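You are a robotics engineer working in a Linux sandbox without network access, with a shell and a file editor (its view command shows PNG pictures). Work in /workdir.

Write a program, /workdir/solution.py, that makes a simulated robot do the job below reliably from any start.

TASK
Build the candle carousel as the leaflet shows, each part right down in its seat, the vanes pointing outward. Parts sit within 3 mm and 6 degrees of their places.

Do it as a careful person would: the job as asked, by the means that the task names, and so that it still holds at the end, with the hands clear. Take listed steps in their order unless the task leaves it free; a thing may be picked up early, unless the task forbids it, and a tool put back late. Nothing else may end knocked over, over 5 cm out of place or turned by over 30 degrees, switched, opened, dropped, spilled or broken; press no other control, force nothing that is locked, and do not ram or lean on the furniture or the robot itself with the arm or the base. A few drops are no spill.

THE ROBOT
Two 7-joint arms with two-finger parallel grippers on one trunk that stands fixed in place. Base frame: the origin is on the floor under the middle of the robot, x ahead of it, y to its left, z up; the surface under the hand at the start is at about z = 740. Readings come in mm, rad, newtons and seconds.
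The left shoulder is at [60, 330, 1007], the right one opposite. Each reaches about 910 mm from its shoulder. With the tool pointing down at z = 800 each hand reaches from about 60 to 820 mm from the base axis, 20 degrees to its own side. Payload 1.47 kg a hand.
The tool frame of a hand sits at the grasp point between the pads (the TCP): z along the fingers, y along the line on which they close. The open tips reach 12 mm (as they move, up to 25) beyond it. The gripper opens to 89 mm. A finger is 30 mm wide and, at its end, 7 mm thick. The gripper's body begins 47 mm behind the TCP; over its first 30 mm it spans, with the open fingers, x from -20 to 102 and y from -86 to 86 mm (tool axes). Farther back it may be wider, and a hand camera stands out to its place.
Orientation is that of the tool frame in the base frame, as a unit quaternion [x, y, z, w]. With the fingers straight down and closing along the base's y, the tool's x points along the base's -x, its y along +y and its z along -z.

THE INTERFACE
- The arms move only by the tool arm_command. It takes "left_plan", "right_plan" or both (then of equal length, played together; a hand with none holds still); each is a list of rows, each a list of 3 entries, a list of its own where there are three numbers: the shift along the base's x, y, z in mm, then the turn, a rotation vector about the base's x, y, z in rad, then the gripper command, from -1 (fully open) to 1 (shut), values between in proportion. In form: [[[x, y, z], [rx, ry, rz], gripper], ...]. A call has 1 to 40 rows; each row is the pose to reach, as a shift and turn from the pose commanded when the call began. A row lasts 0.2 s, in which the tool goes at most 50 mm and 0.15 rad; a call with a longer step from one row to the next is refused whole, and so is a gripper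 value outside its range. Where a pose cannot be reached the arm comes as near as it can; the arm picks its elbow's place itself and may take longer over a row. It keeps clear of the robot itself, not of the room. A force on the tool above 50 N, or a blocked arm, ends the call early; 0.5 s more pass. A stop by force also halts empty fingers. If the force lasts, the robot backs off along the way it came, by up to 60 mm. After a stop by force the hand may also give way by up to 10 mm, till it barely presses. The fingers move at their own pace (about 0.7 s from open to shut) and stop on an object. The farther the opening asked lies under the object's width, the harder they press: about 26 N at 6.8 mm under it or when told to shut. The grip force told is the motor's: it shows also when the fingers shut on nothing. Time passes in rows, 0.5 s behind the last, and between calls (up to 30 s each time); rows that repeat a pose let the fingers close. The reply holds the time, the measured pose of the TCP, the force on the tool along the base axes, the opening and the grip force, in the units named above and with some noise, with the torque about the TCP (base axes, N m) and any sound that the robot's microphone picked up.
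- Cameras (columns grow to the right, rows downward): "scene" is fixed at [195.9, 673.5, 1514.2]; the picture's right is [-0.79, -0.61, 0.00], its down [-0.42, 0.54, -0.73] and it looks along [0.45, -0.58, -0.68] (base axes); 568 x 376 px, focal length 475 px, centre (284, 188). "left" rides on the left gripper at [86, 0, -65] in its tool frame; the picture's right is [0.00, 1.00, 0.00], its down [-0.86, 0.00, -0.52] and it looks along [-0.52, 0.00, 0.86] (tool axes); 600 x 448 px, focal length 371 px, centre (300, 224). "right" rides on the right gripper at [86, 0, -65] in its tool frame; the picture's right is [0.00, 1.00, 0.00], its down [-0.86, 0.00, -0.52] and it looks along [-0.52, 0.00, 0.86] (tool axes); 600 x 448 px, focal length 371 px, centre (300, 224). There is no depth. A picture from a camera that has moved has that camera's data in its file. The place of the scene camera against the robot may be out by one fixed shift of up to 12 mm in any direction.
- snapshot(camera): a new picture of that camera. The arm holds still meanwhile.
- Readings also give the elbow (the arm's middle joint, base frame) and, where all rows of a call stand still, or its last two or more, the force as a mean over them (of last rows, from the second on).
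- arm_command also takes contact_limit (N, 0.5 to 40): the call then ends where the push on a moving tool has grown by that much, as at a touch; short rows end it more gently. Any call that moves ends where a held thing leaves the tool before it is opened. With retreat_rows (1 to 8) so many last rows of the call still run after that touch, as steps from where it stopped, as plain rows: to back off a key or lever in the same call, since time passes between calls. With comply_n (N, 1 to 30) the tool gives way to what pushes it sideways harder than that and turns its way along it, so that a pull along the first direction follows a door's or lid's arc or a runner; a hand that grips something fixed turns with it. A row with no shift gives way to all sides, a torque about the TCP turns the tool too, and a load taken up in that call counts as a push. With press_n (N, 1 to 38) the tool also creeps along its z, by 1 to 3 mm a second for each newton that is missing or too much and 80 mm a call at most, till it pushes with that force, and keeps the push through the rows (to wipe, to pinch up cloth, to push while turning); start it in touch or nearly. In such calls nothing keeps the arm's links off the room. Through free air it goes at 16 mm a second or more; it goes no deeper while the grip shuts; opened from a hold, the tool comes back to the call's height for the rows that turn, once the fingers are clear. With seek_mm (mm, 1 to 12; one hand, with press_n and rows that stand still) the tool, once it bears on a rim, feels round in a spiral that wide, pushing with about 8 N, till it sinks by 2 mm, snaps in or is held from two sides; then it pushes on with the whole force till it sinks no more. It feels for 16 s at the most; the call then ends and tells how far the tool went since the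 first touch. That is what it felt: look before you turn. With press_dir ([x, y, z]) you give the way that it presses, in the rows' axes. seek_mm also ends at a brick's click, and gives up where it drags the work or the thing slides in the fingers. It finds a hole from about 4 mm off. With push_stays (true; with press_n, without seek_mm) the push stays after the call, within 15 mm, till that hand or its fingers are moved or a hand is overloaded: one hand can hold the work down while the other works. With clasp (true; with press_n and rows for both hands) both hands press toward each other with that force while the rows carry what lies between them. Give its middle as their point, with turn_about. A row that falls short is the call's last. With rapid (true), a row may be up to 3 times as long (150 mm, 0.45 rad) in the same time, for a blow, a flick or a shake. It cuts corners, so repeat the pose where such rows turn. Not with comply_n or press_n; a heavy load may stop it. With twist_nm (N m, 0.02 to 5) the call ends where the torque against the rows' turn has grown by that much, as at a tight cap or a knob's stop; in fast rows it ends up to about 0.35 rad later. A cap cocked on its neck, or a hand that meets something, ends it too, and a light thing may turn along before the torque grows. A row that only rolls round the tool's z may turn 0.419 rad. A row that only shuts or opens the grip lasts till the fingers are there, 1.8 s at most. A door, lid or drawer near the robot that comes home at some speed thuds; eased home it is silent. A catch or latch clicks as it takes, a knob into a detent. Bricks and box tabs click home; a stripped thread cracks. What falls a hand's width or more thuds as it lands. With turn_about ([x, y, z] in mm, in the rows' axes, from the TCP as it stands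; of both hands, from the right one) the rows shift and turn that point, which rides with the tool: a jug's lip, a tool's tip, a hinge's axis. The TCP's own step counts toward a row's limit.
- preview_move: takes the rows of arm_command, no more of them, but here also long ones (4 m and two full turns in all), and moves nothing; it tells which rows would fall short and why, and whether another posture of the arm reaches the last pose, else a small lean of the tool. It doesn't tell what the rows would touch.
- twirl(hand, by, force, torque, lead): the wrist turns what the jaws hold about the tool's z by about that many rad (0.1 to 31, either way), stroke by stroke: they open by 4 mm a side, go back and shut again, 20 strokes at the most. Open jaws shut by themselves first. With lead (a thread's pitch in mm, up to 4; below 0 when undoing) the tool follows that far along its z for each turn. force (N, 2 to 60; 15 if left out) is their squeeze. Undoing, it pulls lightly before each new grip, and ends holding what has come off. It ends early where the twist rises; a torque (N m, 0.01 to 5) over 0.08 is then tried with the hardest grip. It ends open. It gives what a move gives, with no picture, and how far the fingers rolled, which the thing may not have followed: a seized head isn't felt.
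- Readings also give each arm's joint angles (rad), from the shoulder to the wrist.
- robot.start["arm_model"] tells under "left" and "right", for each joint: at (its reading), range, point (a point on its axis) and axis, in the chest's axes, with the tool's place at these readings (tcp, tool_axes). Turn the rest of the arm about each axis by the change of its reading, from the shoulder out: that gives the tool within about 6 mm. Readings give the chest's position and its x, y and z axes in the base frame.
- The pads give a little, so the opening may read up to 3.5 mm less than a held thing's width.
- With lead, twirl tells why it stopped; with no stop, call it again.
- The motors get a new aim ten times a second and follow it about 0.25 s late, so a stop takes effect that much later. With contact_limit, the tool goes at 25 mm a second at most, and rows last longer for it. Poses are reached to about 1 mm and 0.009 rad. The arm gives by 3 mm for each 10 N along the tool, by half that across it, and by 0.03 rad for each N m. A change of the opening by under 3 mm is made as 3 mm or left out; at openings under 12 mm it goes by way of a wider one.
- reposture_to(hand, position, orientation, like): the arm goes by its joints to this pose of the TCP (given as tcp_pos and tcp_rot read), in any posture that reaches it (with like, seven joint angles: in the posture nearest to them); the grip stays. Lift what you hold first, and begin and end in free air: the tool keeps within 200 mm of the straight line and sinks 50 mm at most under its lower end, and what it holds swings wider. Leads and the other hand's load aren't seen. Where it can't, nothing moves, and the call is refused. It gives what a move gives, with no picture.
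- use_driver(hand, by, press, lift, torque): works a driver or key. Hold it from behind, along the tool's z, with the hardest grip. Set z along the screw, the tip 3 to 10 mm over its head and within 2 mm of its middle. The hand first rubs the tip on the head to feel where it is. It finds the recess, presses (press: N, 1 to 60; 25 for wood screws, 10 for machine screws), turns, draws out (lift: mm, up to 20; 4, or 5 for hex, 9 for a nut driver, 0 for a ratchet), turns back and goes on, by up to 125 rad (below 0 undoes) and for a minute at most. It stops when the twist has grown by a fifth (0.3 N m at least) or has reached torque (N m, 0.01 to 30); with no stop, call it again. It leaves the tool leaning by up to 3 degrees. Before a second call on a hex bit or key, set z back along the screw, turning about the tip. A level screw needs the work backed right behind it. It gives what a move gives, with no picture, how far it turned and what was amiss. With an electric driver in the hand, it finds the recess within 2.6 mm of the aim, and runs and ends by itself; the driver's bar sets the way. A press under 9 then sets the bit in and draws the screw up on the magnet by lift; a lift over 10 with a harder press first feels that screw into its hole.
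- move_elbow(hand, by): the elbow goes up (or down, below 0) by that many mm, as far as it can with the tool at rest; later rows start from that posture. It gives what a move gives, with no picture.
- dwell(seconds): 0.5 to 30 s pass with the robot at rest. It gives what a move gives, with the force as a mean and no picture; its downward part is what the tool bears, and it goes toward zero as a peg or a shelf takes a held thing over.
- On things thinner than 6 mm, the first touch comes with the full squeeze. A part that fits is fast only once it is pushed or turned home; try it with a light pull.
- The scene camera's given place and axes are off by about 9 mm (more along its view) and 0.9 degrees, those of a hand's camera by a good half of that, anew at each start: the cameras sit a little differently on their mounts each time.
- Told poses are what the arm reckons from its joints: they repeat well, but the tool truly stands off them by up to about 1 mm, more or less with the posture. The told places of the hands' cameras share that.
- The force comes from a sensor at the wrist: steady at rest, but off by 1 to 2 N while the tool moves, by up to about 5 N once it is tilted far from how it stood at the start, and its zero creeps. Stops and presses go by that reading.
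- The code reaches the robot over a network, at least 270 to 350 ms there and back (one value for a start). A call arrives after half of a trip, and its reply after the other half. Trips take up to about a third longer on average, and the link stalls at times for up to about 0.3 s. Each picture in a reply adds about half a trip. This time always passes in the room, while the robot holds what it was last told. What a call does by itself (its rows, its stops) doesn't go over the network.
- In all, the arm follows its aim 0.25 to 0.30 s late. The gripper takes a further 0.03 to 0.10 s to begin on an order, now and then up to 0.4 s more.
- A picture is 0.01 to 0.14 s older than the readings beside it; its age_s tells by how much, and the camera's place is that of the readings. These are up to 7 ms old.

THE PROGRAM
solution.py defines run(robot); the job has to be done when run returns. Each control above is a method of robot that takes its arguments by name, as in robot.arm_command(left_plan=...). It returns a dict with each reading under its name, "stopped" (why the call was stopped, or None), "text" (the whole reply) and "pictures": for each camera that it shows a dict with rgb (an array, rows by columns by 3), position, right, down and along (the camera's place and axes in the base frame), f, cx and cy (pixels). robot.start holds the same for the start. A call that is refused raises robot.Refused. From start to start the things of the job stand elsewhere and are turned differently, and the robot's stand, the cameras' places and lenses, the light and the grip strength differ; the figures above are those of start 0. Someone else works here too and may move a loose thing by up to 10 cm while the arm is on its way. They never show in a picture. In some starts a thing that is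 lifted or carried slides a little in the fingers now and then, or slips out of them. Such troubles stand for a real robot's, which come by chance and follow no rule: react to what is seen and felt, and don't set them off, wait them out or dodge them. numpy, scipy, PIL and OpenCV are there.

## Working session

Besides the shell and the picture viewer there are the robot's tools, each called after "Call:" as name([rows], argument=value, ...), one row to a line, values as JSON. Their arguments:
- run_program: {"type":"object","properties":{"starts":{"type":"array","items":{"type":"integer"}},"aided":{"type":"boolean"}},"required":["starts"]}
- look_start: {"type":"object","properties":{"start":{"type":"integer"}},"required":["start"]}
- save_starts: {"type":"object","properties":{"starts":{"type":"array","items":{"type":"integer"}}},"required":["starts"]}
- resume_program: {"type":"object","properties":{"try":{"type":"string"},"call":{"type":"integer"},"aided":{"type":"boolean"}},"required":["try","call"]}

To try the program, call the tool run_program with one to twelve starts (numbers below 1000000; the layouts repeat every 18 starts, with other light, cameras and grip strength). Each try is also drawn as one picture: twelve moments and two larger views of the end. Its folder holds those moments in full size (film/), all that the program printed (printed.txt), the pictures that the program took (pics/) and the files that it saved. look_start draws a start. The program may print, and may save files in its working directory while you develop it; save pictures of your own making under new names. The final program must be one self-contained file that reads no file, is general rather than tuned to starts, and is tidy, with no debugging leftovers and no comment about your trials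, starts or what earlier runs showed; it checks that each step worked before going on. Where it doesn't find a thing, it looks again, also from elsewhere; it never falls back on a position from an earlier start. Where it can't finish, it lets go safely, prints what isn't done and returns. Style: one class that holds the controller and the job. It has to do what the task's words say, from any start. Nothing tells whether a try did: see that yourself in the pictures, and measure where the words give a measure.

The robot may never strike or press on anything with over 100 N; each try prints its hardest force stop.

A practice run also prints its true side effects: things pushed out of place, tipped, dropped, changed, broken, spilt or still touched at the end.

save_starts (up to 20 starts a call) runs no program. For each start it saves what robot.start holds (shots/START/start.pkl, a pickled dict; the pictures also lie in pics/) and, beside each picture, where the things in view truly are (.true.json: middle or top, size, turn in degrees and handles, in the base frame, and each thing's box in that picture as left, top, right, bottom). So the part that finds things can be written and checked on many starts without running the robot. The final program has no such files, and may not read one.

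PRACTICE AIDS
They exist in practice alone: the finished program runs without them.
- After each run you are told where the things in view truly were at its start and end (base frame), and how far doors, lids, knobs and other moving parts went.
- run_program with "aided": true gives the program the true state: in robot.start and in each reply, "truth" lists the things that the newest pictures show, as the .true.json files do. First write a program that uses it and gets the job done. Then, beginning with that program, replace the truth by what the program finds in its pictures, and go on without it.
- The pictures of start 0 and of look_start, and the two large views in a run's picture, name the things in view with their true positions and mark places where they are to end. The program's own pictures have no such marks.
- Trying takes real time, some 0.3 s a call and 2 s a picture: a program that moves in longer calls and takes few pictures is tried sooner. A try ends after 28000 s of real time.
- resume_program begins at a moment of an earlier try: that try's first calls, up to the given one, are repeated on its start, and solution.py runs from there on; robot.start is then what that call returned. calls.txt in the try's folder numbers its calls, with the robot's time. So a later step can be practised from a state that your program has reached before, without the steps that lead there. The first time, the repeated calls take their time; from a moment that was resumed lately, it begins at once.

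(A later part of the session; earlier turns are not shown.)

```bash
cd /workdir && ls && wc -l src/*.py dev/wrap.py && ls runs | tail -20 && cat dev/wrap.py
```

```text
dev
pics
runs
shots
solution.py
src
start0
tmp
   58 src/a_geom.py
   95 src/b_parts.py
  199 src/c_vision.py
  157 src/d_search.py
  241 src/e_plan.py
  769 src/f_job.py
   96 dev/wrap.py
 1615 total
015_start4
015_start54
015_start57
015_start6
015_start61
015_start62
015_start64
015_start70
017_start72
017_start73
017_start74
017_start75
017_start77
017_start81
017_start83
017_start84
017_start85
017_start86
017_start87
017_start89


# ---------------------------------------------------------------- development wrapper
import pickle, time, traceback
np.set_printoptions(precision=2, suppress=True, linewidth=220)


DROP = {}


class Dev(CarouselBuilder):
    def __init__(self, robot):
        self.log = open("log.txt", "w", buffering=1)
        self.count, self.t0 = 0, time.time()
        super().__init__(robot)
        rng = np.random.default_rng(int(robot.start["pictures"]["scene"]["rgb"].sum()))
        self.drops = {kind: rng.choice(["lift", "lift", "carry"]) for kind in PARTS if rng.random() < DROP.get(kind, 0)}
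        self.note("drops", self.drops)

    def note(self, *words):
        def short(w):
            if isinstance(w, (float, np.floating)):
                return "%.2f" % w
            if isinstance(w, (tuple, list)):
                return "(" + " ".join(short(x) for x in w) + ")"
            if isinstance(w, np.ndarray) and w.shape == (6,):
                return str(np.r_[w[:3], np.degrees(w[3:])])
            return str(w)
        print("%.0f/%.0f p%d" % (self.readings["time"], time.time() - self.t0, self.count) + " c%d" % self.robot.calls, *map(short, words), file=self.log)

    def snap(self, hand):
        view = super().snap(hand)
        self.count += 1
        view.number = self.count
        index = {id(item): k for k, item in enumerate(self.things)}
        pickle.dump(dict(hand=hand.name, tool=view.tool, image=np.clip(view.image, 0, 255).astype(np.uint8), opening=hand.opening,
                         camera=hand.camera.pose, truth=self.truth(), time=self.readings["time"],
                         things=[(t.kind, located(t), any(t is h.load for h in self.hands)) for t in self.things]), open("v%03d.pkl" % self.count, "wb"))
        for t in self.truth() or []:
            kind = t["name"].split()[-1]
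            mine = [centre(item) for item in self.things if item.kind == kind]
            if mine and kind in PARTS or kind == "base" and mine:
                off = min((np.array(t["centre"]) - c for c in mine), key=norm)
                if norm(off) > (7.5 if kind == "vane" else 2.2):
                    self.note("   TRUTH", kind, t["centre"], "off", off, "tilt", t["tilt"])
        return view

    def pick(self, plan):
        super().pick(plan)
        hand, kind = plan.hand, plan.item.kind
        drop = self.drops.pop(kind, None)
        if drop is not None:
            if drop == "carry" and hasattr(plan, "seat"):
                self.floor, keep = TABLE, hand.aim
                self.line(hand, shift(z=40) @ hand.aim, 10)
                way = self.seat_pose(plan.seat)[:2, 3] - hand.aim[:2, 3]
                goal = shift(*way / norm(way) * 50) @ hand.aim
                if room((goal @ hand.load.pose)[None], part_boxes(kind), self.obstacles())[0] > 3:
                    self.line(hand, goal, 10)
            self.note("TEST DROP", kind, drop, centre(plan.item))
            hand.grip = 1 - (hand.opening + 8) / 44.5
            self.robot.arm_command(**{hand.name + "_plan": [[[0, 0, 0], [0, 0, 0], hand.grip]]})
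            self.set_grip(hand, 0)

    def truth(self):
        return getattr(self.robot, "last_truth", None)


class Proxy:
    def __init__(self, robot):
        self.robot, self.start, self.Refused, self.calls = robot, robot.start, robot.Refused, 0
        self.record = open("calls.pkl", "wb")

    def __getattr__(self, name):
        if name == "last_truth":
        method = getattr(self.robot, name)

        def call(**arguments):
            self.calls += 1
            reply = method(**arguments)
            if name == "snapshot":
                self.last_truth = reply.get("truth")
            pickle.dump((self.calls, name, {k: v for k, v in reply.items() if k != "pictures"}), self.record)
            self.record.flush()
            return reply
        return call


def run(robot):
    job = Dev(Proxy(robot))
    try:
        job.run()
    except Exception:
        job.note(traceback.format_exc())
        print(traceback.format_exc()[-300:])
```

```bash
cd /workdir && cat src/e_plan.py
```

```text
# ---------------------------------------------------------------- reach and room

def read_arm(model, chest):
    """An arm's joint axes in the base frame."""
    return SimpleNamespace(
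        at=np.array(model["at"]), limits=np.array(model["range"]).T, points=apply(chest, np.array(model["point"])),
        axes=np.array(model["axis"]) @ chest[:3, :3].T / norm(model["axis"], axis=1)[:, None],
        tool=chest @ frame(Rotation.from_matrix(np.transpose(model["tool_axes"])).as_matrix(), model["tcp"]))


def forward(arm, angles):
    """Tool poses, joint axes and joint points for rows of joint angles."""
    pose, axes, points = np.eye(4)[None].repeat(len(angles), 0), [], []
    for axis, point, angle in zip(arm.axes, arm.points, (angles - arm.at).T):
        axes.append(pose[:, :3, :3] @ axis)
        points.append(pose[:, :3, :3] @ point + pose[:, :3, 3])
        rotation = Rotation.from_rotvec(angle[:, None] * axis).as_matrix()
        pose = pose @ frame(rotation, point - rotation @ point)
    return pose @ arm.tool, np.stack(axes, 1), np.stack(points, 1)


def inverse(arm, side, poses, seeds=None):
    """Joint angles that reach the poses with the elbow up (or near the seeds), and whether they do."""
    if seeds is None:
        out = (poses @ shift(z=-250))[:, :2, 3] - arm.points[0, :2]
        bearing = -side * np.arctan2(out[:, 1], out[:, 0])
        seeds = np.tile([0, 0.3, 0, 1.6, 0, 1.2, 0], (len(poses), 1))
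        seeds[:, 0] = bearing
        seeds[:, 1] = (norm(out, axis=1) - 420) / 350
        seeds[:, 3] = 2.0 - seeds[:, 1]
        reached, axes, _ = forward(arm, seeds)
        relative = Rotation.from_matrix(np.swapaxes(reached[:, :3, :3], 1, 2) @ poses[:, :3, :3]).as_quat(canonical=True)
        seeds[:, 6] = 2 * np.arctan2(relative[:, 2], relative[:, 3]) * np.sign(axes[0, 6] @ reached[0, :3, 2])
    low, high = arm.limits[0] + 0.2, arm.limits[1] - 0.2
    low[3] = 0.62
    angles = np.clip(seeds, low, high)
    for _ in range(25):
        reached, axes, points = forward(arm, angles)
        error = gap(reached, poses) / [300, 300, 300, 1, 1, 1]
        if abs(error).max() < 2e-4:
            break
        jac = np.concatenate([np.cross(axes, reached[:, None, :3, 3] - points) / 300, axes], 2)
        free = np.ones_like(angles)
        for _ in range(2):
            j = jac * free[..., None]
            step = (j @ np.linalg.solve(np.swapaxes(j, 1, 2) @ j + 0.002 * np.eye(6), error[..., None]))[..., 0]
            free = ~((angles >= high) & (step > 0) | (angles <= low) & (step < 0)) * free
        angles = np.clip(angles + step * 0.4 / np.maximum(0.4, abs(step).max(1, keepdims=True)), low, high)
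    return angles, norm(error, axis=1) < 0.003


def awkwardness(angles):
    """A cost for a stretched or swivelled elbow, and for a wrist that is straight or near its end."""
    return (9 * np.maximum(0.95 - angles[..., 3], 0) + 5 * np.maximum(abs(angles[..., 6]) - 2.55, 0)
            + 7 * np.maximum(0.35 - abs(angles[..., 5]), 0) + 1.5 * abs(angles[..., 2]) + 0.3 * abs(angles[..., 4]))


@cache
def cloud(kind):
    """Points on the surface of a kind of thing."""
    spacing, found = {"leaflet": 12, "base": 4}.get(kind, 3), []
    for part in SHAPES[kind]:
        for a, b, c in [] if part.flat else part.points[ConvexHull(part.points).simplices]:
            steps = np.linspace(0, 1, int(max(norm(b - a), norm(c - a), norm(c - b)) / spacing * 1.5) + 2)
            u, v = (grid.reshape(-1, 1) for grid in np.meshgrid(steps, steps))
            found.append(a + u * (b - a) + u * v * (c - b))
    points = np.vstack(found)
    cells = np.round(points / spacing).astype(int)
    outermost = np.argsort(-norm(points - points.mean(0), axis=1))
    return points[outermost[np.unique(cells[outermost], axis=0, return_index=True)[1]]]


def clouds(things):
    return np.vstack([np.zeros((0, 3))] + [apply(located(item), cloud(item.kind)) for item in things])


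def hand_boxes(opening, narrowest):
    """The gripper as boxes in the tool frame, mirrored in y: low corner, high corner and the margin to keep."""
    end, half = tip(opening), opening / 2
    return np.array([
        (-15.7, narrowest / 2, end - 38, 15.7, half + 7, tip(narrowest), 0.5),
        (-7.5, half, end - 38, 7.5, half + 14, end - 10, 1.5), (-15, half, -47, 15, half + 20, end - 30, 3),
        (-15, half, -47, 15, half + 28, end - 38, 3), (-15, half, -77, 15, half + 43, end - 55, 4),
        (-21, 0, -77, 21, 51, -47, 5), (-30, 0, -105, 30, 51, -77, 6), (-42, 0, -250, 42, 51, -105, 6),
        (-62, 0, -125, -30, 22, -76, 6), (72, 0, -105, 114, 14, -56, 8), (35, 0, -128, 80, 10, -88, 8)])


def room(poses, boxes, points, floor=-np.inf):
    """For each pose, how far the boxes stay from the points and over the floor, beyond their margins (25 at most)."""
    low, high, margin = boxes[:, :3], boxes[:, 3:6], boxes[:, 6]
    corners = np.array([block((a[0], b[0]), (-b[1], b[1]), (a[2], b[2])) for a, b in zip(low, high)])
    heights = (corners @ poses[:, None, 2, :3, None])[..., 0].min(-1) + poses[:, None, 2, 3]
    result = np.minimum((heights - margin).min(1) - floor, 25)
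    points = points[points[:, 2] > heights.min() - 35]
    for k in np.flatnonzero(result > -1):
        local = apply(inv(poses[k]), points[points[:, 2] > heights[k].min() - 35])
        local[:, 1] = abs(local[:, 1])
        local = local[((local > low.min(0) - 35) & (local < high.max(0) + 35)).all(1), None]
        if len(local):
            apart = np.maximum(low - local, local - high)
            result[k] = min(result[k], (norm(np.maximum(apart, 0), axis=2) + np.minimum(apart.max(2), 0) - margin).min())
    return result


@cache
def part_boxes(kind):
    bounds = [(part.points.min(0), part.points.max(0), abs(part.points[:, 1]).max()) for part in SHAPES[kind] if not part.flat]
    return np.array([(low[0], 0, low[2], high[0], half, high[2], 2) for low, high, half in bounds])


def distance(points, start, end):
    """How near the nearest point comes to a straight stretch."""
    share = np.clip((points - start) @ (end - start) / norm(end - start) ** 2, 0, 1)[:, None]
    return norm(points - start - share * (end - start), axis=1).min(initial=np.inf)


def link_room(arm, angles, points):
    """For each posture, how far the forearm and the wrist stay from the points."""
    poses, _, joints = forward(arm, angles)
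    result = np.full(len(angles), 25.0)
    for k, (elbow, wrist, knuckle) in enumerate(zip(joints[:, 3], joints[:, 5], (poses @ shift(z=-247))[:, :3, 3])):
        near = points[points[:, 2] > min(elbow[2], wrist[2], knuckle[2]) - 95]
        result[k] = min(25, distance(near, elbow, wrist) - 68, distance(near, wrist, knuckle) - 68)
    return result


def spaced(poses, length, angle):
    """Indices into a dense path such that each step is at most that long and turns at most that far."""
    steps = gap(poses[:-1], poses[1:])
    along = np.r_[0, np.cumsum(np.maximum(norm(steps[:, :3], axis=1) / length, norm(steps[:, 3:], axis=1) / angle))]
    return np.searchsorted(along, np.linspace(0, along[-1], int(along[-1]) + 2)[1:] - 1e-9)


# ---------------------------------------------------------------- grasps and seats

def gripping(width, play, places, spins, zone=None):
    """How a kind of part is gripped: its width there, the fingers' play before they shut, where along its x and how low
    they may reach, the turns about its z after which it fits alike, and the stretch of its length to hold if it lies."""
    return SimpleNamespace(width=width, play=play, places=places, spins=spins, zone=zone)


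ROUND = tuple(range(0, 360, 15))
GRIPS = {
    "turntable": gripping(18, 12, [(0, 13)], ROUND),
    "tree": gripping(22.6, 8, [(0, 13.5)], ROUND, (14, 23)),
    "pillar": gripping(18, 10, [(0, 106)], ROUND, (85, 132)),
    "beam": gripping(24, 8, [(0, 2.5), (30, 2.5), (-30, 2.5)], (0, 180)),
    "spindle": gripping(15.8, 10, [(0, 126.5)], ROUND, (127, 141)),
    "candle": gripping(13.5, 10, [(0, 38)], ROUND, (28, 60)),
    "hub": gripping(54.6, 10, [(0, 2.5)], ROUND),
    "vane": gripping(10, 5, [(16.5, 2), (12, 2), (12, 4)], (0,), (6, 30)),
}
# The leaflet's steps: the kind of part, what it sits on, how high over its seat it meets a rim, and its seats.
STEPS = [
    ("turntable", "base", (8,), [shift(z=24.2)]),
    ("tree", "turntable", (9,), [shift(*at, 1) for at in TREE_HOLES]),
    ("pillar", "base", (13,), [shift(*at, 9) for at in PILLAR_HOLES]),
    ("beam", "base", (13,), [shift(z=142)]),
    ("spindle", "beam", (123, 23.2), [shift(z=-109)]),
    ("candle", "base", (15.5,), [shift(*at, 24.5) for at in CUPS]),
    ("hub", "spindle", (23,), [shift(z=141)]),
    ("vane", "hub", (11.2,), [shift(*VANE_HOLES[k], 16.5) @ turn("z", 60 * k) for k in (0, 3, 1, 4, 2, 5)]),
]
# How far the seated parts that carry others may be off, in mm and degrees.
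PLAY = {"turntable": ((0.25, 0.25, 0), (0, 0, 4)), "beam": ((0.3, 0.3, 0), (0, 0, 0.2)), "hub": ((0.4, 0.4, 0.1), (1.5, 1.5, 5))}
# Where a part is tried round a hole, in mm: first along the camera's line of sight, where pictures tell least.
FEELING = [(0, 0), (1, 0), (-1, 0), (0, 1), (0, -1), (2, 0.5), (-2, -0.5), (-1.6, 1.3), (1.6, -1.3), (3.2, 0), (-3.2, 0),
           (0.5, 2.1), (-0.5, -2.1)]
# Where a hand stops to look the table over, as x, y, yaw and pitch on its own side.
STATIONS = [
    [(600, 130, 10, 0), (600, 400, 40, 0), (640, 420, 180, 31), (430, 420, 180, 31), (450, 150, 170, 31), (640, 150, 170, 31)],
    [(400, 280, 180, 20), (540, 540, 190, 31), (690, 290, 180, 40), (550, 280, 180, 31), (600, 20, 150, 35)]]
HOVER, LIFT, RETREAT = 80, 50, 70
TALLEST = TABLE + 205
DEAR = 10  # A plan that costs more is worth looking beyond.


def grasp(cost, pose, width, play, spins, fit_for_seat=True):
    """A tool pose in a part's frame. The spins are turns about the part's z that give grasps as good."""
    return SimpleNamespace(cost=cost, pose=pose, width=width, play=play, spins=spins, fit_for_seat=fit_for_seat)


@cache
def square_grasps(kind):
    """Grasps from a part's top with the pads flat on it, cheapest first. A pitch above zero raises the camera."""
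    grip, found = GRIPS[kind], []
    flips = (0, 180) if kind == "vane" else (0,)
    forms = [(flip / 70, flip, pitch, np.clip(pitch / 3, -9, 9) * (grip.spins == ROUND))
             for flip, pitch in product(flips, (0, 8, -8, 16, -16, 25, -25, 35, 45, 55))]
    if grip.spins == ROUND:
        forms += [(9, spin, pitch, 9 * np.sign(pitch)) for spin in (0, 5, 10) for pitch in (12, -12, 16, -16, 20, -20, 30, 40, 50)]
    for (k, (x, low)), (cost, spin, pitch, aside) in product(enumerate(grip.places), forms):
        lift = (15.7 - abs(aside)) * abs(np.sin(np.radians(pitch)))
        pose = shift(x, 0, low + lift) @ turn("z", spin) @ DOWN @ turn("y", pitch) @ shift(aside, 0, -tip(grip.width))
        if room(pose[None], hand_boxes(grip.width + 3, grip.width + 3), cloud(kind))[0] > -0.3:
            cost += abs(pitch) / 12 + 0.3 * (pitch < 0) + 0.8 * k + 6 * (kind == "candle" and pitch > 35)
            found.append(grasp(cost, pose, grip.width, grip.play, grip.spins))
    return sorted(found, key=lambda option: option.cost)


def straddling_grasps(item):
    """Grasps across a lying part that stop just short of what it lies on. A vane is so held by its stem's corners."""
    grip, vane, found = GRIPS[item.kind], item.kind == "vane", []
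    axis, width = item.pose[:3, 0 if vane else 2], 15 if vane else grip.width
    across = np.cross((0, 0, 1), axis) / norm(axis[:2])
    zone = apply(item.pose @ shift(z=5.75 * vane), np.zeros((1, 3))) + np.outer(np.arange(*grip.zone), axis)
    floor, boxes = clouds([item])[:, 2].min(), hand_boxes(width + 8, width)
    places, leans = ((8, 12, 16), (0, 15, -15, 28, -28)) if vane else (range(-12, len(zone) + 15, 2), (0,))
    for lean, flip, pitch in product(leans, (0, 180), (0, 15, -15, 25, -25, 35, -35, 45) + (8, 55) * (not vane)):
        options = []
        for place in places:
            pose = frame(np.c_[axis, across, np.cross(axis, across)], zone[0] + place * axis) @ turn("x", lean) @ turn("z", flip)
            pose = pose @ DOWN @ turn("y", pitch) @ shift(z=-tip(width) - 20)
            pose = pose @ shift(z=min((room(pose[None], boxes[:1], zone[:0], floor + 0.8)[0]) / -pose[2, 2], 26))
            local = apply(inv(pose), zone)
            contact = np.sum((abs(local[:, 0]) < 14) & (local[:, 2] < tip(width) - 1.5))
            if contact >= 5 and room(pose[None], hand_boxes(width + 3, width + 3), clouds([item]), floor)[0] > -0.3:
                held = inv(item.pose) @ pose
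                lowest = apply(held, block((-15.7, 15.7), [0], [tip(width)]))[:, 2].min()
                fit_for_seat = not vane and lowest > grip.zone[0] - 3.5
                cost = abs(pitch) / 25 + abs(lean) / 12 + max(14 - contact, 0) / 4 + (not vane) * (1 - fit_for_seat - place / 100)
                options.append(grasp(cost, held, width, 8, (0,), fit_for_seat))
        found += sorted(options, key=lambda option: option.cost)[:3 if vane else 2]
    return sorted(found, key=lambda option: option.cost)


def grasps(item):
    """All grasps that come at a loose part from above."""
    lying = GRIPS[item.kind].zone and item.pose[2, 2] < 0.9
    return square_grasps(item.kind) * bool(item.pose[2, 2] > 0.6) + (straddling_grasps(item) if lying else [])


def hover_height(seat):
    return seat.rims[0] + (20 if seat.kind == "spindle" else 40)


def upright(pose):
    """The pose turned to stand upright, with its heading kept."""
    return shift(*pose[:3, 3]) @ turn("z", np.degrees(np.arctan2(pose[1, 0], pose[0, 0])))
```

```bash
cd /workdir && sed -n 1,400p src/f_job.py
```

```text
# ---------------------------------------------------------------- the job

class CarouselBuilder:
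    """Moves the arms, keeps track of the things on the table and builds the carousel."""

    def __init__(self, robot):
        self.robot, self.readings = robot, robot.start
        chest = frame(np.transpose(robot.start["chest axes"]), robot.start["chest position"])
        self.hands = [self.make_hand(name, chest) for name in SIDE]
        self.things, self.table, self.base, self.last_seen = [], None, None, None
        self.floor, self.drawn_in, self.failures = TALLEST, False, Counter()
        self.seats = [SimpleNamespace(kind=kind, on=on, rims=rims, pose=pose, part=None)
                      for kind, on, rims, poses in STEPS for pose in poses]

    def make_hand(self, name, chest):
        hand = thing("hand", None, pieces=[])
        hand.name, hand.side, hand.arm = name, SIDE[name], read_arm(self.robot.start["arm_model"][name], chest)
        hand.camera, hand.white = thing("camera", MOUNT, hand, []), None
        hand.grip, hand.parked, hand.way_out, hand.load, hand.plan = -1.0, False, None, None, None
        self.read(hand)
        hand.aim = hand.pose
        return hand

    def note(self, *words):
        pass

    # ------------------------------------------------------------ moving

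    def read(self, hand):
        position, orientation, angles, hand.opening = (
            self.readings[f"{hand.name}_{key}"] for key in ("tcp_pos", "tcp_rot", "joint angles", "opening"))
        hand.pose, hand.angles = frame(Rotation.from_quat(orientation).as_matrix(), position), np.array(angles)

    def check_load(self, hand):
        if hand.load and hand.opening < min(hand.plan.grasp.width, GRIPS[hand.load.kind].width) - 4.5:
            item, hand.load = hand.load, None
            self.lose(item)
            raise RuntimeError(f"the {item.kind} slipped out of the fingers")

    def follow(self, hand, poses, **options):
        """Takes the tool through the poses, one a row. Returns whether it was stopped on the way."""
        batch = 40 if options else 20
        for first in range(0, len(poses), batch):
            rows = np.array(poses[first:first + batch])
            plan = [[step[:3].tolist(), step[3:].tolist(), hand.grip] for step in gap(hand.aim, rows)]
            self.readings = self.robot.arm_command(**{hand.name + "_plan": plan}, **options)
            self.read(hand)
            lag, stopped = gap(rows[-1], hand.pose), self.readings["stopped"]
            astray = stopped or norm(lag[:3]) > 9 or norm(lag[3:]) > 0.03
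            hand.aim = hand.pose if astray else between(rows[-1], hand.pose, 0.25)
            if astray and "as was asked" not in str(stopped):
                self.note("astray", hand.name, lag, stopped or self.readings["text"][-250:])
            self.check_load(hand)
            if astray:
                return True
        return False

    def line(self, hand, goal, step=30.0, **options):
        way = gap(hand.aim, goal)
        count = int(max(norm(way[:3]) / step, norm(way[3:]) / 0.1)) + 1
        return self.follow(hand, [between(hand.aim, goal, (k + 1) / count) for k in range(count)], **options)

    def set_grip(self, hand, opening):
        hand.grip = float(np.clip(1 - opening / 44.5, -1, 1))
        self.follow(hand, [hand.aim])

    def back_out(self, hand):
        """Leaves a tight spot the way that was planned for it."""
        goal, hand.way_out = hand.way_out, None
        if goal is not None:
            self.line(hand, goal, 10)

    def obstacles(self, *ignored):
        ignored += tuple(hand.load for hand in self.hands)
        return clouds([item for item in self.things if not any(item is other for other in ignored)])

    def clearance(self, hand, angles, boxes, points):
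        """The room that the arm, the gripper and its load have in each posture."""
        poses = forward(hand.arm, angles)[0]
        result = np.minimum(room(poses, boxes, points, self.floor), link_room(hand.arm, angles, points))
        if hand.load:
            result = np.minimum(result, room(poses @ hand.load.pose, part_boxes(hand.load.kind), points, self.floor))
        return result

    def routes(self, hand, goal):
        """Paths in joint angles from here to a goal: straight, or lifted and drawn in at either end."""
        lifts = ((0, 0), (50, 0), (110, 20), (110, 90), (180, 60), (200, 150), (280, 220))
        ends = []
        for pose, angles in ((hand.pose, hand.angles), (forward(hand.arm, goal[None])[0][0], goal)):
            inward = hand.arm.points[0, :2] - pose[:2, 3]
            poses = np.array([shift(*inward / norm(inward) * pull, up) @ pose for up, pull in lifts[1:]])
            raised, reached = inverse(hand.arm, hand.side, poses, np.tile(angles, (len(poses), 1)))
            ends.append([(0, angles)] + [(sum(lift), q) for lift, q, ok in zip(lifts[1:], raised, reached) if ok])
        for (_, first), (_, second) in sorted(product(*ends), key=lambda pair: pair[0][0] + pair[1][0]):
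            corners = [hand.angles, first, second, goal]
            yield np.vstack([np.linspace(a, b, int(abs(b - a).max() / 0.004) + 2) for a, b in zip(corners, corners[1:])])

    def route(self, hand, angles, opening):
        """Tool poses along the shortest path to a posture that keeps clear of all known things."""
        boxes, points = hand_boxes(max(hand.opening, opening), min(hand.opening, opening)), self.obstacles()
        at_ends = self.clearance(hand, np.array([hand.angles, angles]), boxes, points)
        most, best = -9, None
        for path in self.routes(hand, angles):
            poses = forward(hand.arm, path)[0]
            checks = spaced(poses, 14, 0.1)
            away = norm(poses[checks, None, :3, 3] - poses[[0, -1], :3, 3], axis=2)
            needed = np.minimum((at_ends - 1 + away / 8).min(1), 15)
            spare = (self.clearance(hand, path[checks], boxes, points) - needed).min()
            if spare > most:
                most, best = spare, poses
            if spare >= 0:
                break
        if best is None:
            raise RuntimeError("there is no clear way for the arm")
        return list(best[spaced(best, 42, 0.125)])

    def go(self, hand, goal, angles=None, opening=None):
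        """Goes to a pose through free air, and changes to the planned posture if the arm ends in another."""
        if angles is None:
            angles = inverse(hand.arm, hand.side, goal[None])[0][0]
        poses = self.route(hand, angles, opening or hand.opening)[:-1] + [goal]
        if opening:
            hand.grip = float(np.clip(1 - opening / 44.5, -1, 1))
        hand.parked = False
        if self.follow(hand, poses):
            if self.readings["stopped"]:
                raise RuntimeError("the arm was stopped on its way")
            self.follow(hand, self.route(hand, angles, hand.opening)[:-1] + [goal])
        elbows = forward(hand.arm, np.array([hand.angles, angles]))[2][:, 3]
        miss = norm(gap(goal, hand.pose)[:3])
        if miss < 60 and (miss > 3 or norm(elbows[0] - elbows[1]) > 60 or abs(hand.angles - angles).max() > 0.9):
            self.note("reposture", hand.name, miss, norm(elbows[0] - elbows[1]), hand.angles - angles)
            with suppress(self.robot.Refused):
                self.readings = self.robot.reposture_to(hand=hand.name, position=goal[:3, 3].tolist(), like=angles.tolist(),
                                                        orientation=Rotation.from_matrix(goal[:3, :3]).as_quat().tolist())
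                self.read(hand)
                hand.aim = between(goal, hand.pose, 0.5)
                self.check_load(hand)
        if norm(gap(goal, hand.pose)[:3]) > 8:
            raise RuntimeError("the arm fell short of its goal")

    def park(self, hand):
        if not hand.parked:
            self.go(hand, shift(340, 460 * hand.side, 1090) @ turn("z", 100 * hand.side) @ DOWN)
            hand.parked = True

    def travel(self, hand, goal, angles=None, opening=None):
        """Goes to a pose with the other arm out of the way."""
        for other in self.hands:
            if other is not hand:
                self.park(other)
        self.go(hand, goal, angles, opening)

    def assess(self, hand, ways, boxes, points, slack=0.0):
        """Costs of ways (each a row of tool poses), infinite where one is out of reach or blocked; and their first postures."""
        wrists = (ways @ shift(z=-247))[..., :3, 3]
        shoulders = np.array([other.arm.points[0, :2] for other in self.hands])
        usable = ((hand.side * ways[..., 1, 3] > -240) & (wrists[..., 0] > 175) & (wrists[..., 2] > TABLE + 70)
                  & (norm(wrists[..., None, :2] - shoulders, axis=-1).min(-1) > 195)).all(1)
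        angles = np.zeros(ways.shape[:2] + (7,))
        if usable.any():
            solved, reached = inverse(hand.arm, hand.side, ways[usable].reshape(-1, 4, 4))
            angles[usable] = solved.reshape(-1, ways.shape[1], 7)
            usable[usable] = reached.reshape(-1, ways.shape[1]).all(1)
        usable &= np.ptp(angles, axis=1).max(1) < 1.0
        costs = np.where(usable, awkwardness(angles).max(1), np.inf)
        for k in np.flatnonzero(usable):
            free = room(ways[k], boxes, points).min() if room(ways[k], boxes, points[:0], self.floor).min() > -slack else -np.inf
            free = min(free, link_room(hand.arm, angles[k], points).min()) if free > -slack else free
            costs[k] += max(8 - free, 0) ** 2 / 16 if free > -slack else np.inf
        return costs, angles[:, 0]

    # ------------------------------------------------------------ looking

    def snap(self, hand):
        picture = self.robot.snapshot(camera=hand.name)["pictures"][hand.name]
        rgb = picture["rgb"].astype(np.float32)
        if hand.white is None:
            hand.white = np.median(rgb[(rgb.min(2) > 70) & (np.ptp(rgb, axis=2) < 0.17 * rgb.max(2))], 0)
        axes = Rotation.from_matrix(np.c_[picture["right"], picture["down"], picture["along"]]).as_matrix()
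        return SimpleNamespace(hand=hand, tool=frame(axes @ MOUNT[:3, :3].T, hand.pose[:3, 3]), layers={},
                               image=cv2.GaussianBlur(rgb, (0, 0), 0.6) * (TABLE_GREY / hand.white),
                               fingers=thing("fingers", np.eye(4), hand, fingers(hand.opening)))

    def view_from(self, hand, poses, opening=None):
        """Takes a picture from the best of some tool poses. Returns a list, which is empty if none of them will do."""
        points = self.obstacles()
        costs, angles = self.assess(hand, poses[:, None], hand_boxes(max(hand.opening, opening or 0) + 20, 0), points)
        if hand.load:
            costs[room(poses @ hand.load.pose, part_boxes(hand.load.kind), points, self.floor) < 15] = np.inf
        best = np.argmin(costs + 0.5 * norm(angles - hand.angles, axis=1))
        if np.isinf(costs[best]):
            return []
        self.travel(hand, poses[best], angles[best], opening)
        return [self.snap(hand)]

    def look_at(self, hand, point, distance, spins, opening=None, pitches=(-15, 0, 20, 40)):
        back = shift(*-distance * np.array([-0.42, 0, 0.91]) - MOUNT[:3, 3])
        poses = [shift(*point) @ turn("z", spin) @ DOWN @ turn("y", pitch) @ back for spin in spins for pitch in pitches]
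        return self.view_from(hand, np.array(poses), opening)

    def look_around(self, hand, point, distance, openings=(None,) * 3, **options):
        """Pictures of a point from three sides."""
        bearing = np.degrees(np.arctan2(*(point - hand.arm.points[0])[1::-1]))
        return [view for spin, opening in zip((260, 150, 50), openings) for view in self.look_at(
            hand, point, distance, bearing + hand.side * spin + np.array([-25, 0, 25]), opening, **options)]

    def sweep(self, hand, stations):
        return [view for x, y, yaw, pitch in stations for view in self.view_from(hand, np.array(
            [shift(x - back, y * hand.side, 1065) @ turn("z", yaw * hand.side) @ DOWN @ turn("y", pitch) for back in (0, 30)]), 89)]

    def survey(self):
        """Looks the table over, measures how the cameras sit on the hands and finds all things."""
        views = []
        for stations in STATIONS:
            for hand in self.hands:
                own = self.sweep(hand, stations)
                fit(own, [freedom(hand.camera, 8, 1)], ["fingers"], [], (40, 20, 8))
                views += own
            self.table = table_top(views)
            found = guesses(views, "base", shift(), 90, {}, self.table)
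            if found:
                break
        else:
            raise RuntimeError("the base wasn't found")
        self.base = thing("base", found[0][1])
        for hand in self.hands[::-1]:
            views += self.look_around(hand, self.base.pose[:3, 3] + (0, 0, 22), 320, (12, 34, 18))
        self.calibrate(views, (14, 8, 4))
        self.things = discover(views, {"base": 1}, [], self.table)
        if not self.things:
            raise RuntimeError("the base wasn't found")
        self.base = self.things[0]
        self.complete(views)
        self.calibrate(views, (4, 2, 2))
        self.complete(views)
        if self.missing(PARTS | FIXTURES):
            self.complete(views + [view for hand in self.hands for view in self.sweep(hand, STATIONS[1])])
        self.floor = TABLE

    def calibrate(self, views, widths):
        free = [freedom(hand.camera, 8, 1) for hand in self.hands] + [freedom(self.base, (10, 10, 0), (0, 0, 5))]
        traces = fit(views, free, ["fingers", self.base], self.things, widths)
        self.note("calibration", support(traces, self.base), [gap(MOUNT, hand.camera.pose) for hand in self.hands])

    def missing(self, counts):
        lacking = {kind: count - sum(item.kind == kind for item in self.things) for kind, count in counts.items()}
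        return {kind: count for kind, count in lacking.items() if count > 0}

    def complete(self, views):
        for counts in (PARTS, FIXTURES):
            self.things += discover(views, self.missing(counts), self.things, self.table)
        self.note("missing", self.missing(PARTS | FIXTURES))

    def lose(self, item):
        self.things = [other for other in self.things if other is not item]
        self.last_seen = np.r_[centre(item)[:2], TABLE + 10]

    def search(self):
        """Looks for the parts whose places aren't known: first where one was last seen, then all over the table."""
        views = []
        for stations in (None, *STATIONS):
            if stations:
                views += [view for hand in self.hands for view in self.sweep(hand, stations)]
            elif self.last_seen is not None:
                views += self.look_around(self.hands[int(self.last_seen[1] < 0)], self.last_seen, 340, (89,) * 3)
            if views:
                self.things += discover(views, self.missing(PARTS), self.things, self.table, fallen=True)
            self.note("SEARCH", self.missing(PARTS), self.things[-1].kind, gap(np.eye(4), located(self.things[-1])))
            if not self.missing(PARTS):
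                break
        self.last_seen = None

    def loose(self, kind):
        return [item for item in self.things if item.kind == kind and item.parent is None]

    def assembly(self):
        return [item for item in self.things if lineage(item)[-1] is self.base]

    def measure_assembly(self, views, widths=(8, 4, 2)):
        """Fits the base and what is built on it to the pictures. Returns whether it was found there."""
        self.base.pose = shift(z=TABLE - self.base.pose[2, 3]) @ self.base.pose
        built, free = self.assembly(), [freedom(self.base, (2, 2, 0.4), (0, 0, 1))]
        for seat in self.seats:
            if seat.part and seat.kind in PLAY:
                seat.part.pose = frame(upright(seat.part.pose)[:3, :3], seat.pose[:3, 3])
                free.append(freedom(seat.part, *PLAY[seat.kind]))
        shares = np.array([support(traces, item) for traces in [fit(views, free, built, self.things, widths)] for item in built])
        self.note("assembly", shares[:, 0] @ shares[:, 1] / max(shares[:, 1].sum(), 1), int(shares[:, 1].sum()),
                  *[gap(f.pivot @ f.rest, f.item.pose) for f in free if f.item.kind in ("base", "hub")])
        return shares[:, 0] @ shares[:, 1] >= 0.35 * shares[:, 1].sum()

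    def find_base_again(self, hand):
        """Looks for the base from high up after it has been moved."""
        self.note("BASE LOST")
        self.back_out(hand)
        lowest = min(hand.pose[2, 3] - 25, *clouds([hand.load] if hand.load else [])[:, 2])
        self.line(hand, shift(z=max(TALLEST + 10 - lowest, 0)) @ hand.aim, 15)
        self.floor = TALLEST
        try:
            views = self.look_around(hand, self.base.pose[:3, 3] + (0, 0, 22), 450)
        finally:
            self.floor = TABLE
        built = self.assembly()
        others = [item for item in self.things if item.parent is None and item is not self.base]
        for item in discover(views, {"base": 1}, others, self.table) if views else []:
            self.base.pose = upright(item.pose) @ turn("z", 180 * (item.pose[:3, 0] @ built[0].pose[:3, 0] < 0))
        if not views or not self.measure_assembly(views, (14, 7, 3, 2)):
            raise RuntimeError("the base wasn't found again")

    def measure_load(self, hand, views, keep=False, plain=False):
        """Fits the held part to the pictures, both as it was held and as if it had slid. Returns whether it has slid."""
        item = hand.load
        start, axis, fits = item.pose, item.pose[:3, 2], []
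        pivot = shift(z=tip(hand.opening) - 10) @ turn("y", np.degrees(np.arctan2(-axis[0], -axis[2])))
        spin = 3 if item.kind in ("turntable", "hub") else 0.3
        for shifts, wide in (((0.4, 0.3, 0.05), plain), ((2, 0.3, 2), True)):
            item.pose = start
            free = freedom(item, shifts, (0.3, 2.5 if wide else 1, spin), pivot)
            share, length = support(fit(views, [free], [item], self.things, (16,) * wide + (8, 4, 2)), item)
            fits.append((share, length, item.pose))
        self.note("load", item.kind, *[x for share, length, pose in fits for x in (share, length, gap(inv(pivot) @ start, inv(pivot) @ pose))])
        slid = fits[1][0] * min(fits[1][1], fits[0][1]) > (fits[0][0] + 0.1) * fits[0][1]
        share, length, pose = fits[int(slid)]
        item.pose = start if keep else pose
        if plain and item.kind == "spindle":
            align_tip(views[-1], item, pivot)
            self.note("tip", gap(pose, item.pose))
        if share < 0.3 and length > 30:
            raise RuntimeError(f"the {item.kind} lies askew in the fingers")
        return slid

    def show_load(self, hand):
        """Measures the held part against the bare table, where its far end shows clearly."""
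        end = (inv(hand.camera.pose) @ hand.load.pose)[:3, 3]
        pixels = project(end) + np.vstack([circle(12, 6), circle(30, 12)])
        others, poses = [item for item in self.things if item is not hand.load], []
        for x, y, z in product(range(-180, 181, 45), range(-225, 226, 45), (0, 60)):
            view = SimpleNamespace(hand=hand, tool=shift(x, y, z) @ hand.aim)
            eye, aim = apply(located(hand.camera, view), np.array([0 * end, end]))
            behind = eye + (aim - eye) * (eye[2] - TABLE) / max(eye[2] - aim[2], 1)
            if on_table(self.table, behind, 30) and not first_hits(view, others, pixels)[2].any():
                poses.append(view.tool)
        for view in self.view_from(hand, np.array(poses)) if poses else []:
            self.measure_load(hand, [view], plain=True)

    def measure_seated(self, seat, views):
        """How well a part shows in its seat, in how many points, and the pose in which it fits the pictures best."""
        item = seat.part
        start = item.pose
        free = freedom(item, (0.4, 0.4, 3), (3, 3, 2) if seat.kind in ("vane", "hub") else (1, 1, 1))
        share, length = support(fit(views, [free], [item], self.things, (10, 5, 2)), item)
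        measured, item.pose = item.pose, start
        self.note("SEATED", seat.kind, share, length, gap(start, measured))
        return share, length, measured

    # ------------------------------------------------------------ planning

    def carrier(self, seat):
        return next(item for item in self.assembly() if item.kind == seat.on)

    def seat_pose(self, seat):
        return located(self.carrier(seat)) @ seat.pose

    def assess_visits(self, hand, goals, option, *ignored):
        """Costs of going to each goal along the fingers, to take a part there or leave it, and of lifting from there."""
        ways = np.stack([goals @ shift(z=-back) for back in (HOVER, 50, 25, 0)] + [shift(z=LIFT) @ goals], 1)
        return self.assess(hand, ways, hand_boxes(option.width + option.play, option.width), self.obstacles(*ignored))

    def assess_seat(self, hand, seat, held, *ignored, slack=0.0):
        """Costs of putting a part into a seat in each of its spins, with the tool at this pose in the part's frame."""
        grip = GRIPS[seat.kind]
        goals = np.array([self.seat_pose(seat) @ turn("z", spin) @ held for spin in grip.spins])
        ways = np.stack([shift(z=hover_height(seat) * share) @ goals for share in (1, 0.6, 0.3, 0)]
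                        + [goals @ shift(z=-back) for back in (30, RETREAT)], 1)
        points, mouth = self.obstacles(*ignored), (self.seat_pose(seat) @ shift(z=seat.rims[0] + 20))[:3, 3]
        costs, angles = self.assess(hand, ways, hand_boxes(grip.width + 6, grip.width), points, slack)
        points = points[points[:, 2] > mouth[2] - 8]
        for k in np.flatnonzero(costs < np.inf):
            costs[k] += 4 * (distance(points, (ways[k, 2] @ MOUNT)[:3, 3], mouth) < 6)
        return costs, angles

    def cheapest(self, item, options, onward):
        """The cheapest hand and grasp for a part, given a function that tells the costs of where it may go then."""
        best = SimpleNamespace(cost=np.inf)
        for option, hand in product(options, self.hands):
            cost = option.cost + (hand.side * centre(item)[1] < 0) + self.failures[item.kind, hand.name, round(option.cost)]
            if cost < best.cost - 0.3 and norm(centre(item)[:2] - hand.arm.points[0, :2]) < 900:
                poses = np.array([turn("z", spin) @ option.pose for spin in option.spins])
                picks, starts = self.assess_visits(hand, item.pose @ poses, option, item)
                if cost + picks.min() < best.cost:
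                    places, ends = onward(hand, option)
                    totals = cost + picks[:, None] + places + 0.12 * (
                        norm(starts[:, None] - ends, axis=2) + norm(starts - hand.angles, axis=1)[:, None])
                    k, end = np.unravel_index(totals.argmin(), totals.shape)
                    if totals[k, end] < best.cost:
                        best = SimpleNamespace(cost=totals[k, end], hand=hand, item=item, grasp=option, held=poses[k],
                                               angles=starts[k], end=end, origin=item.pose)
```

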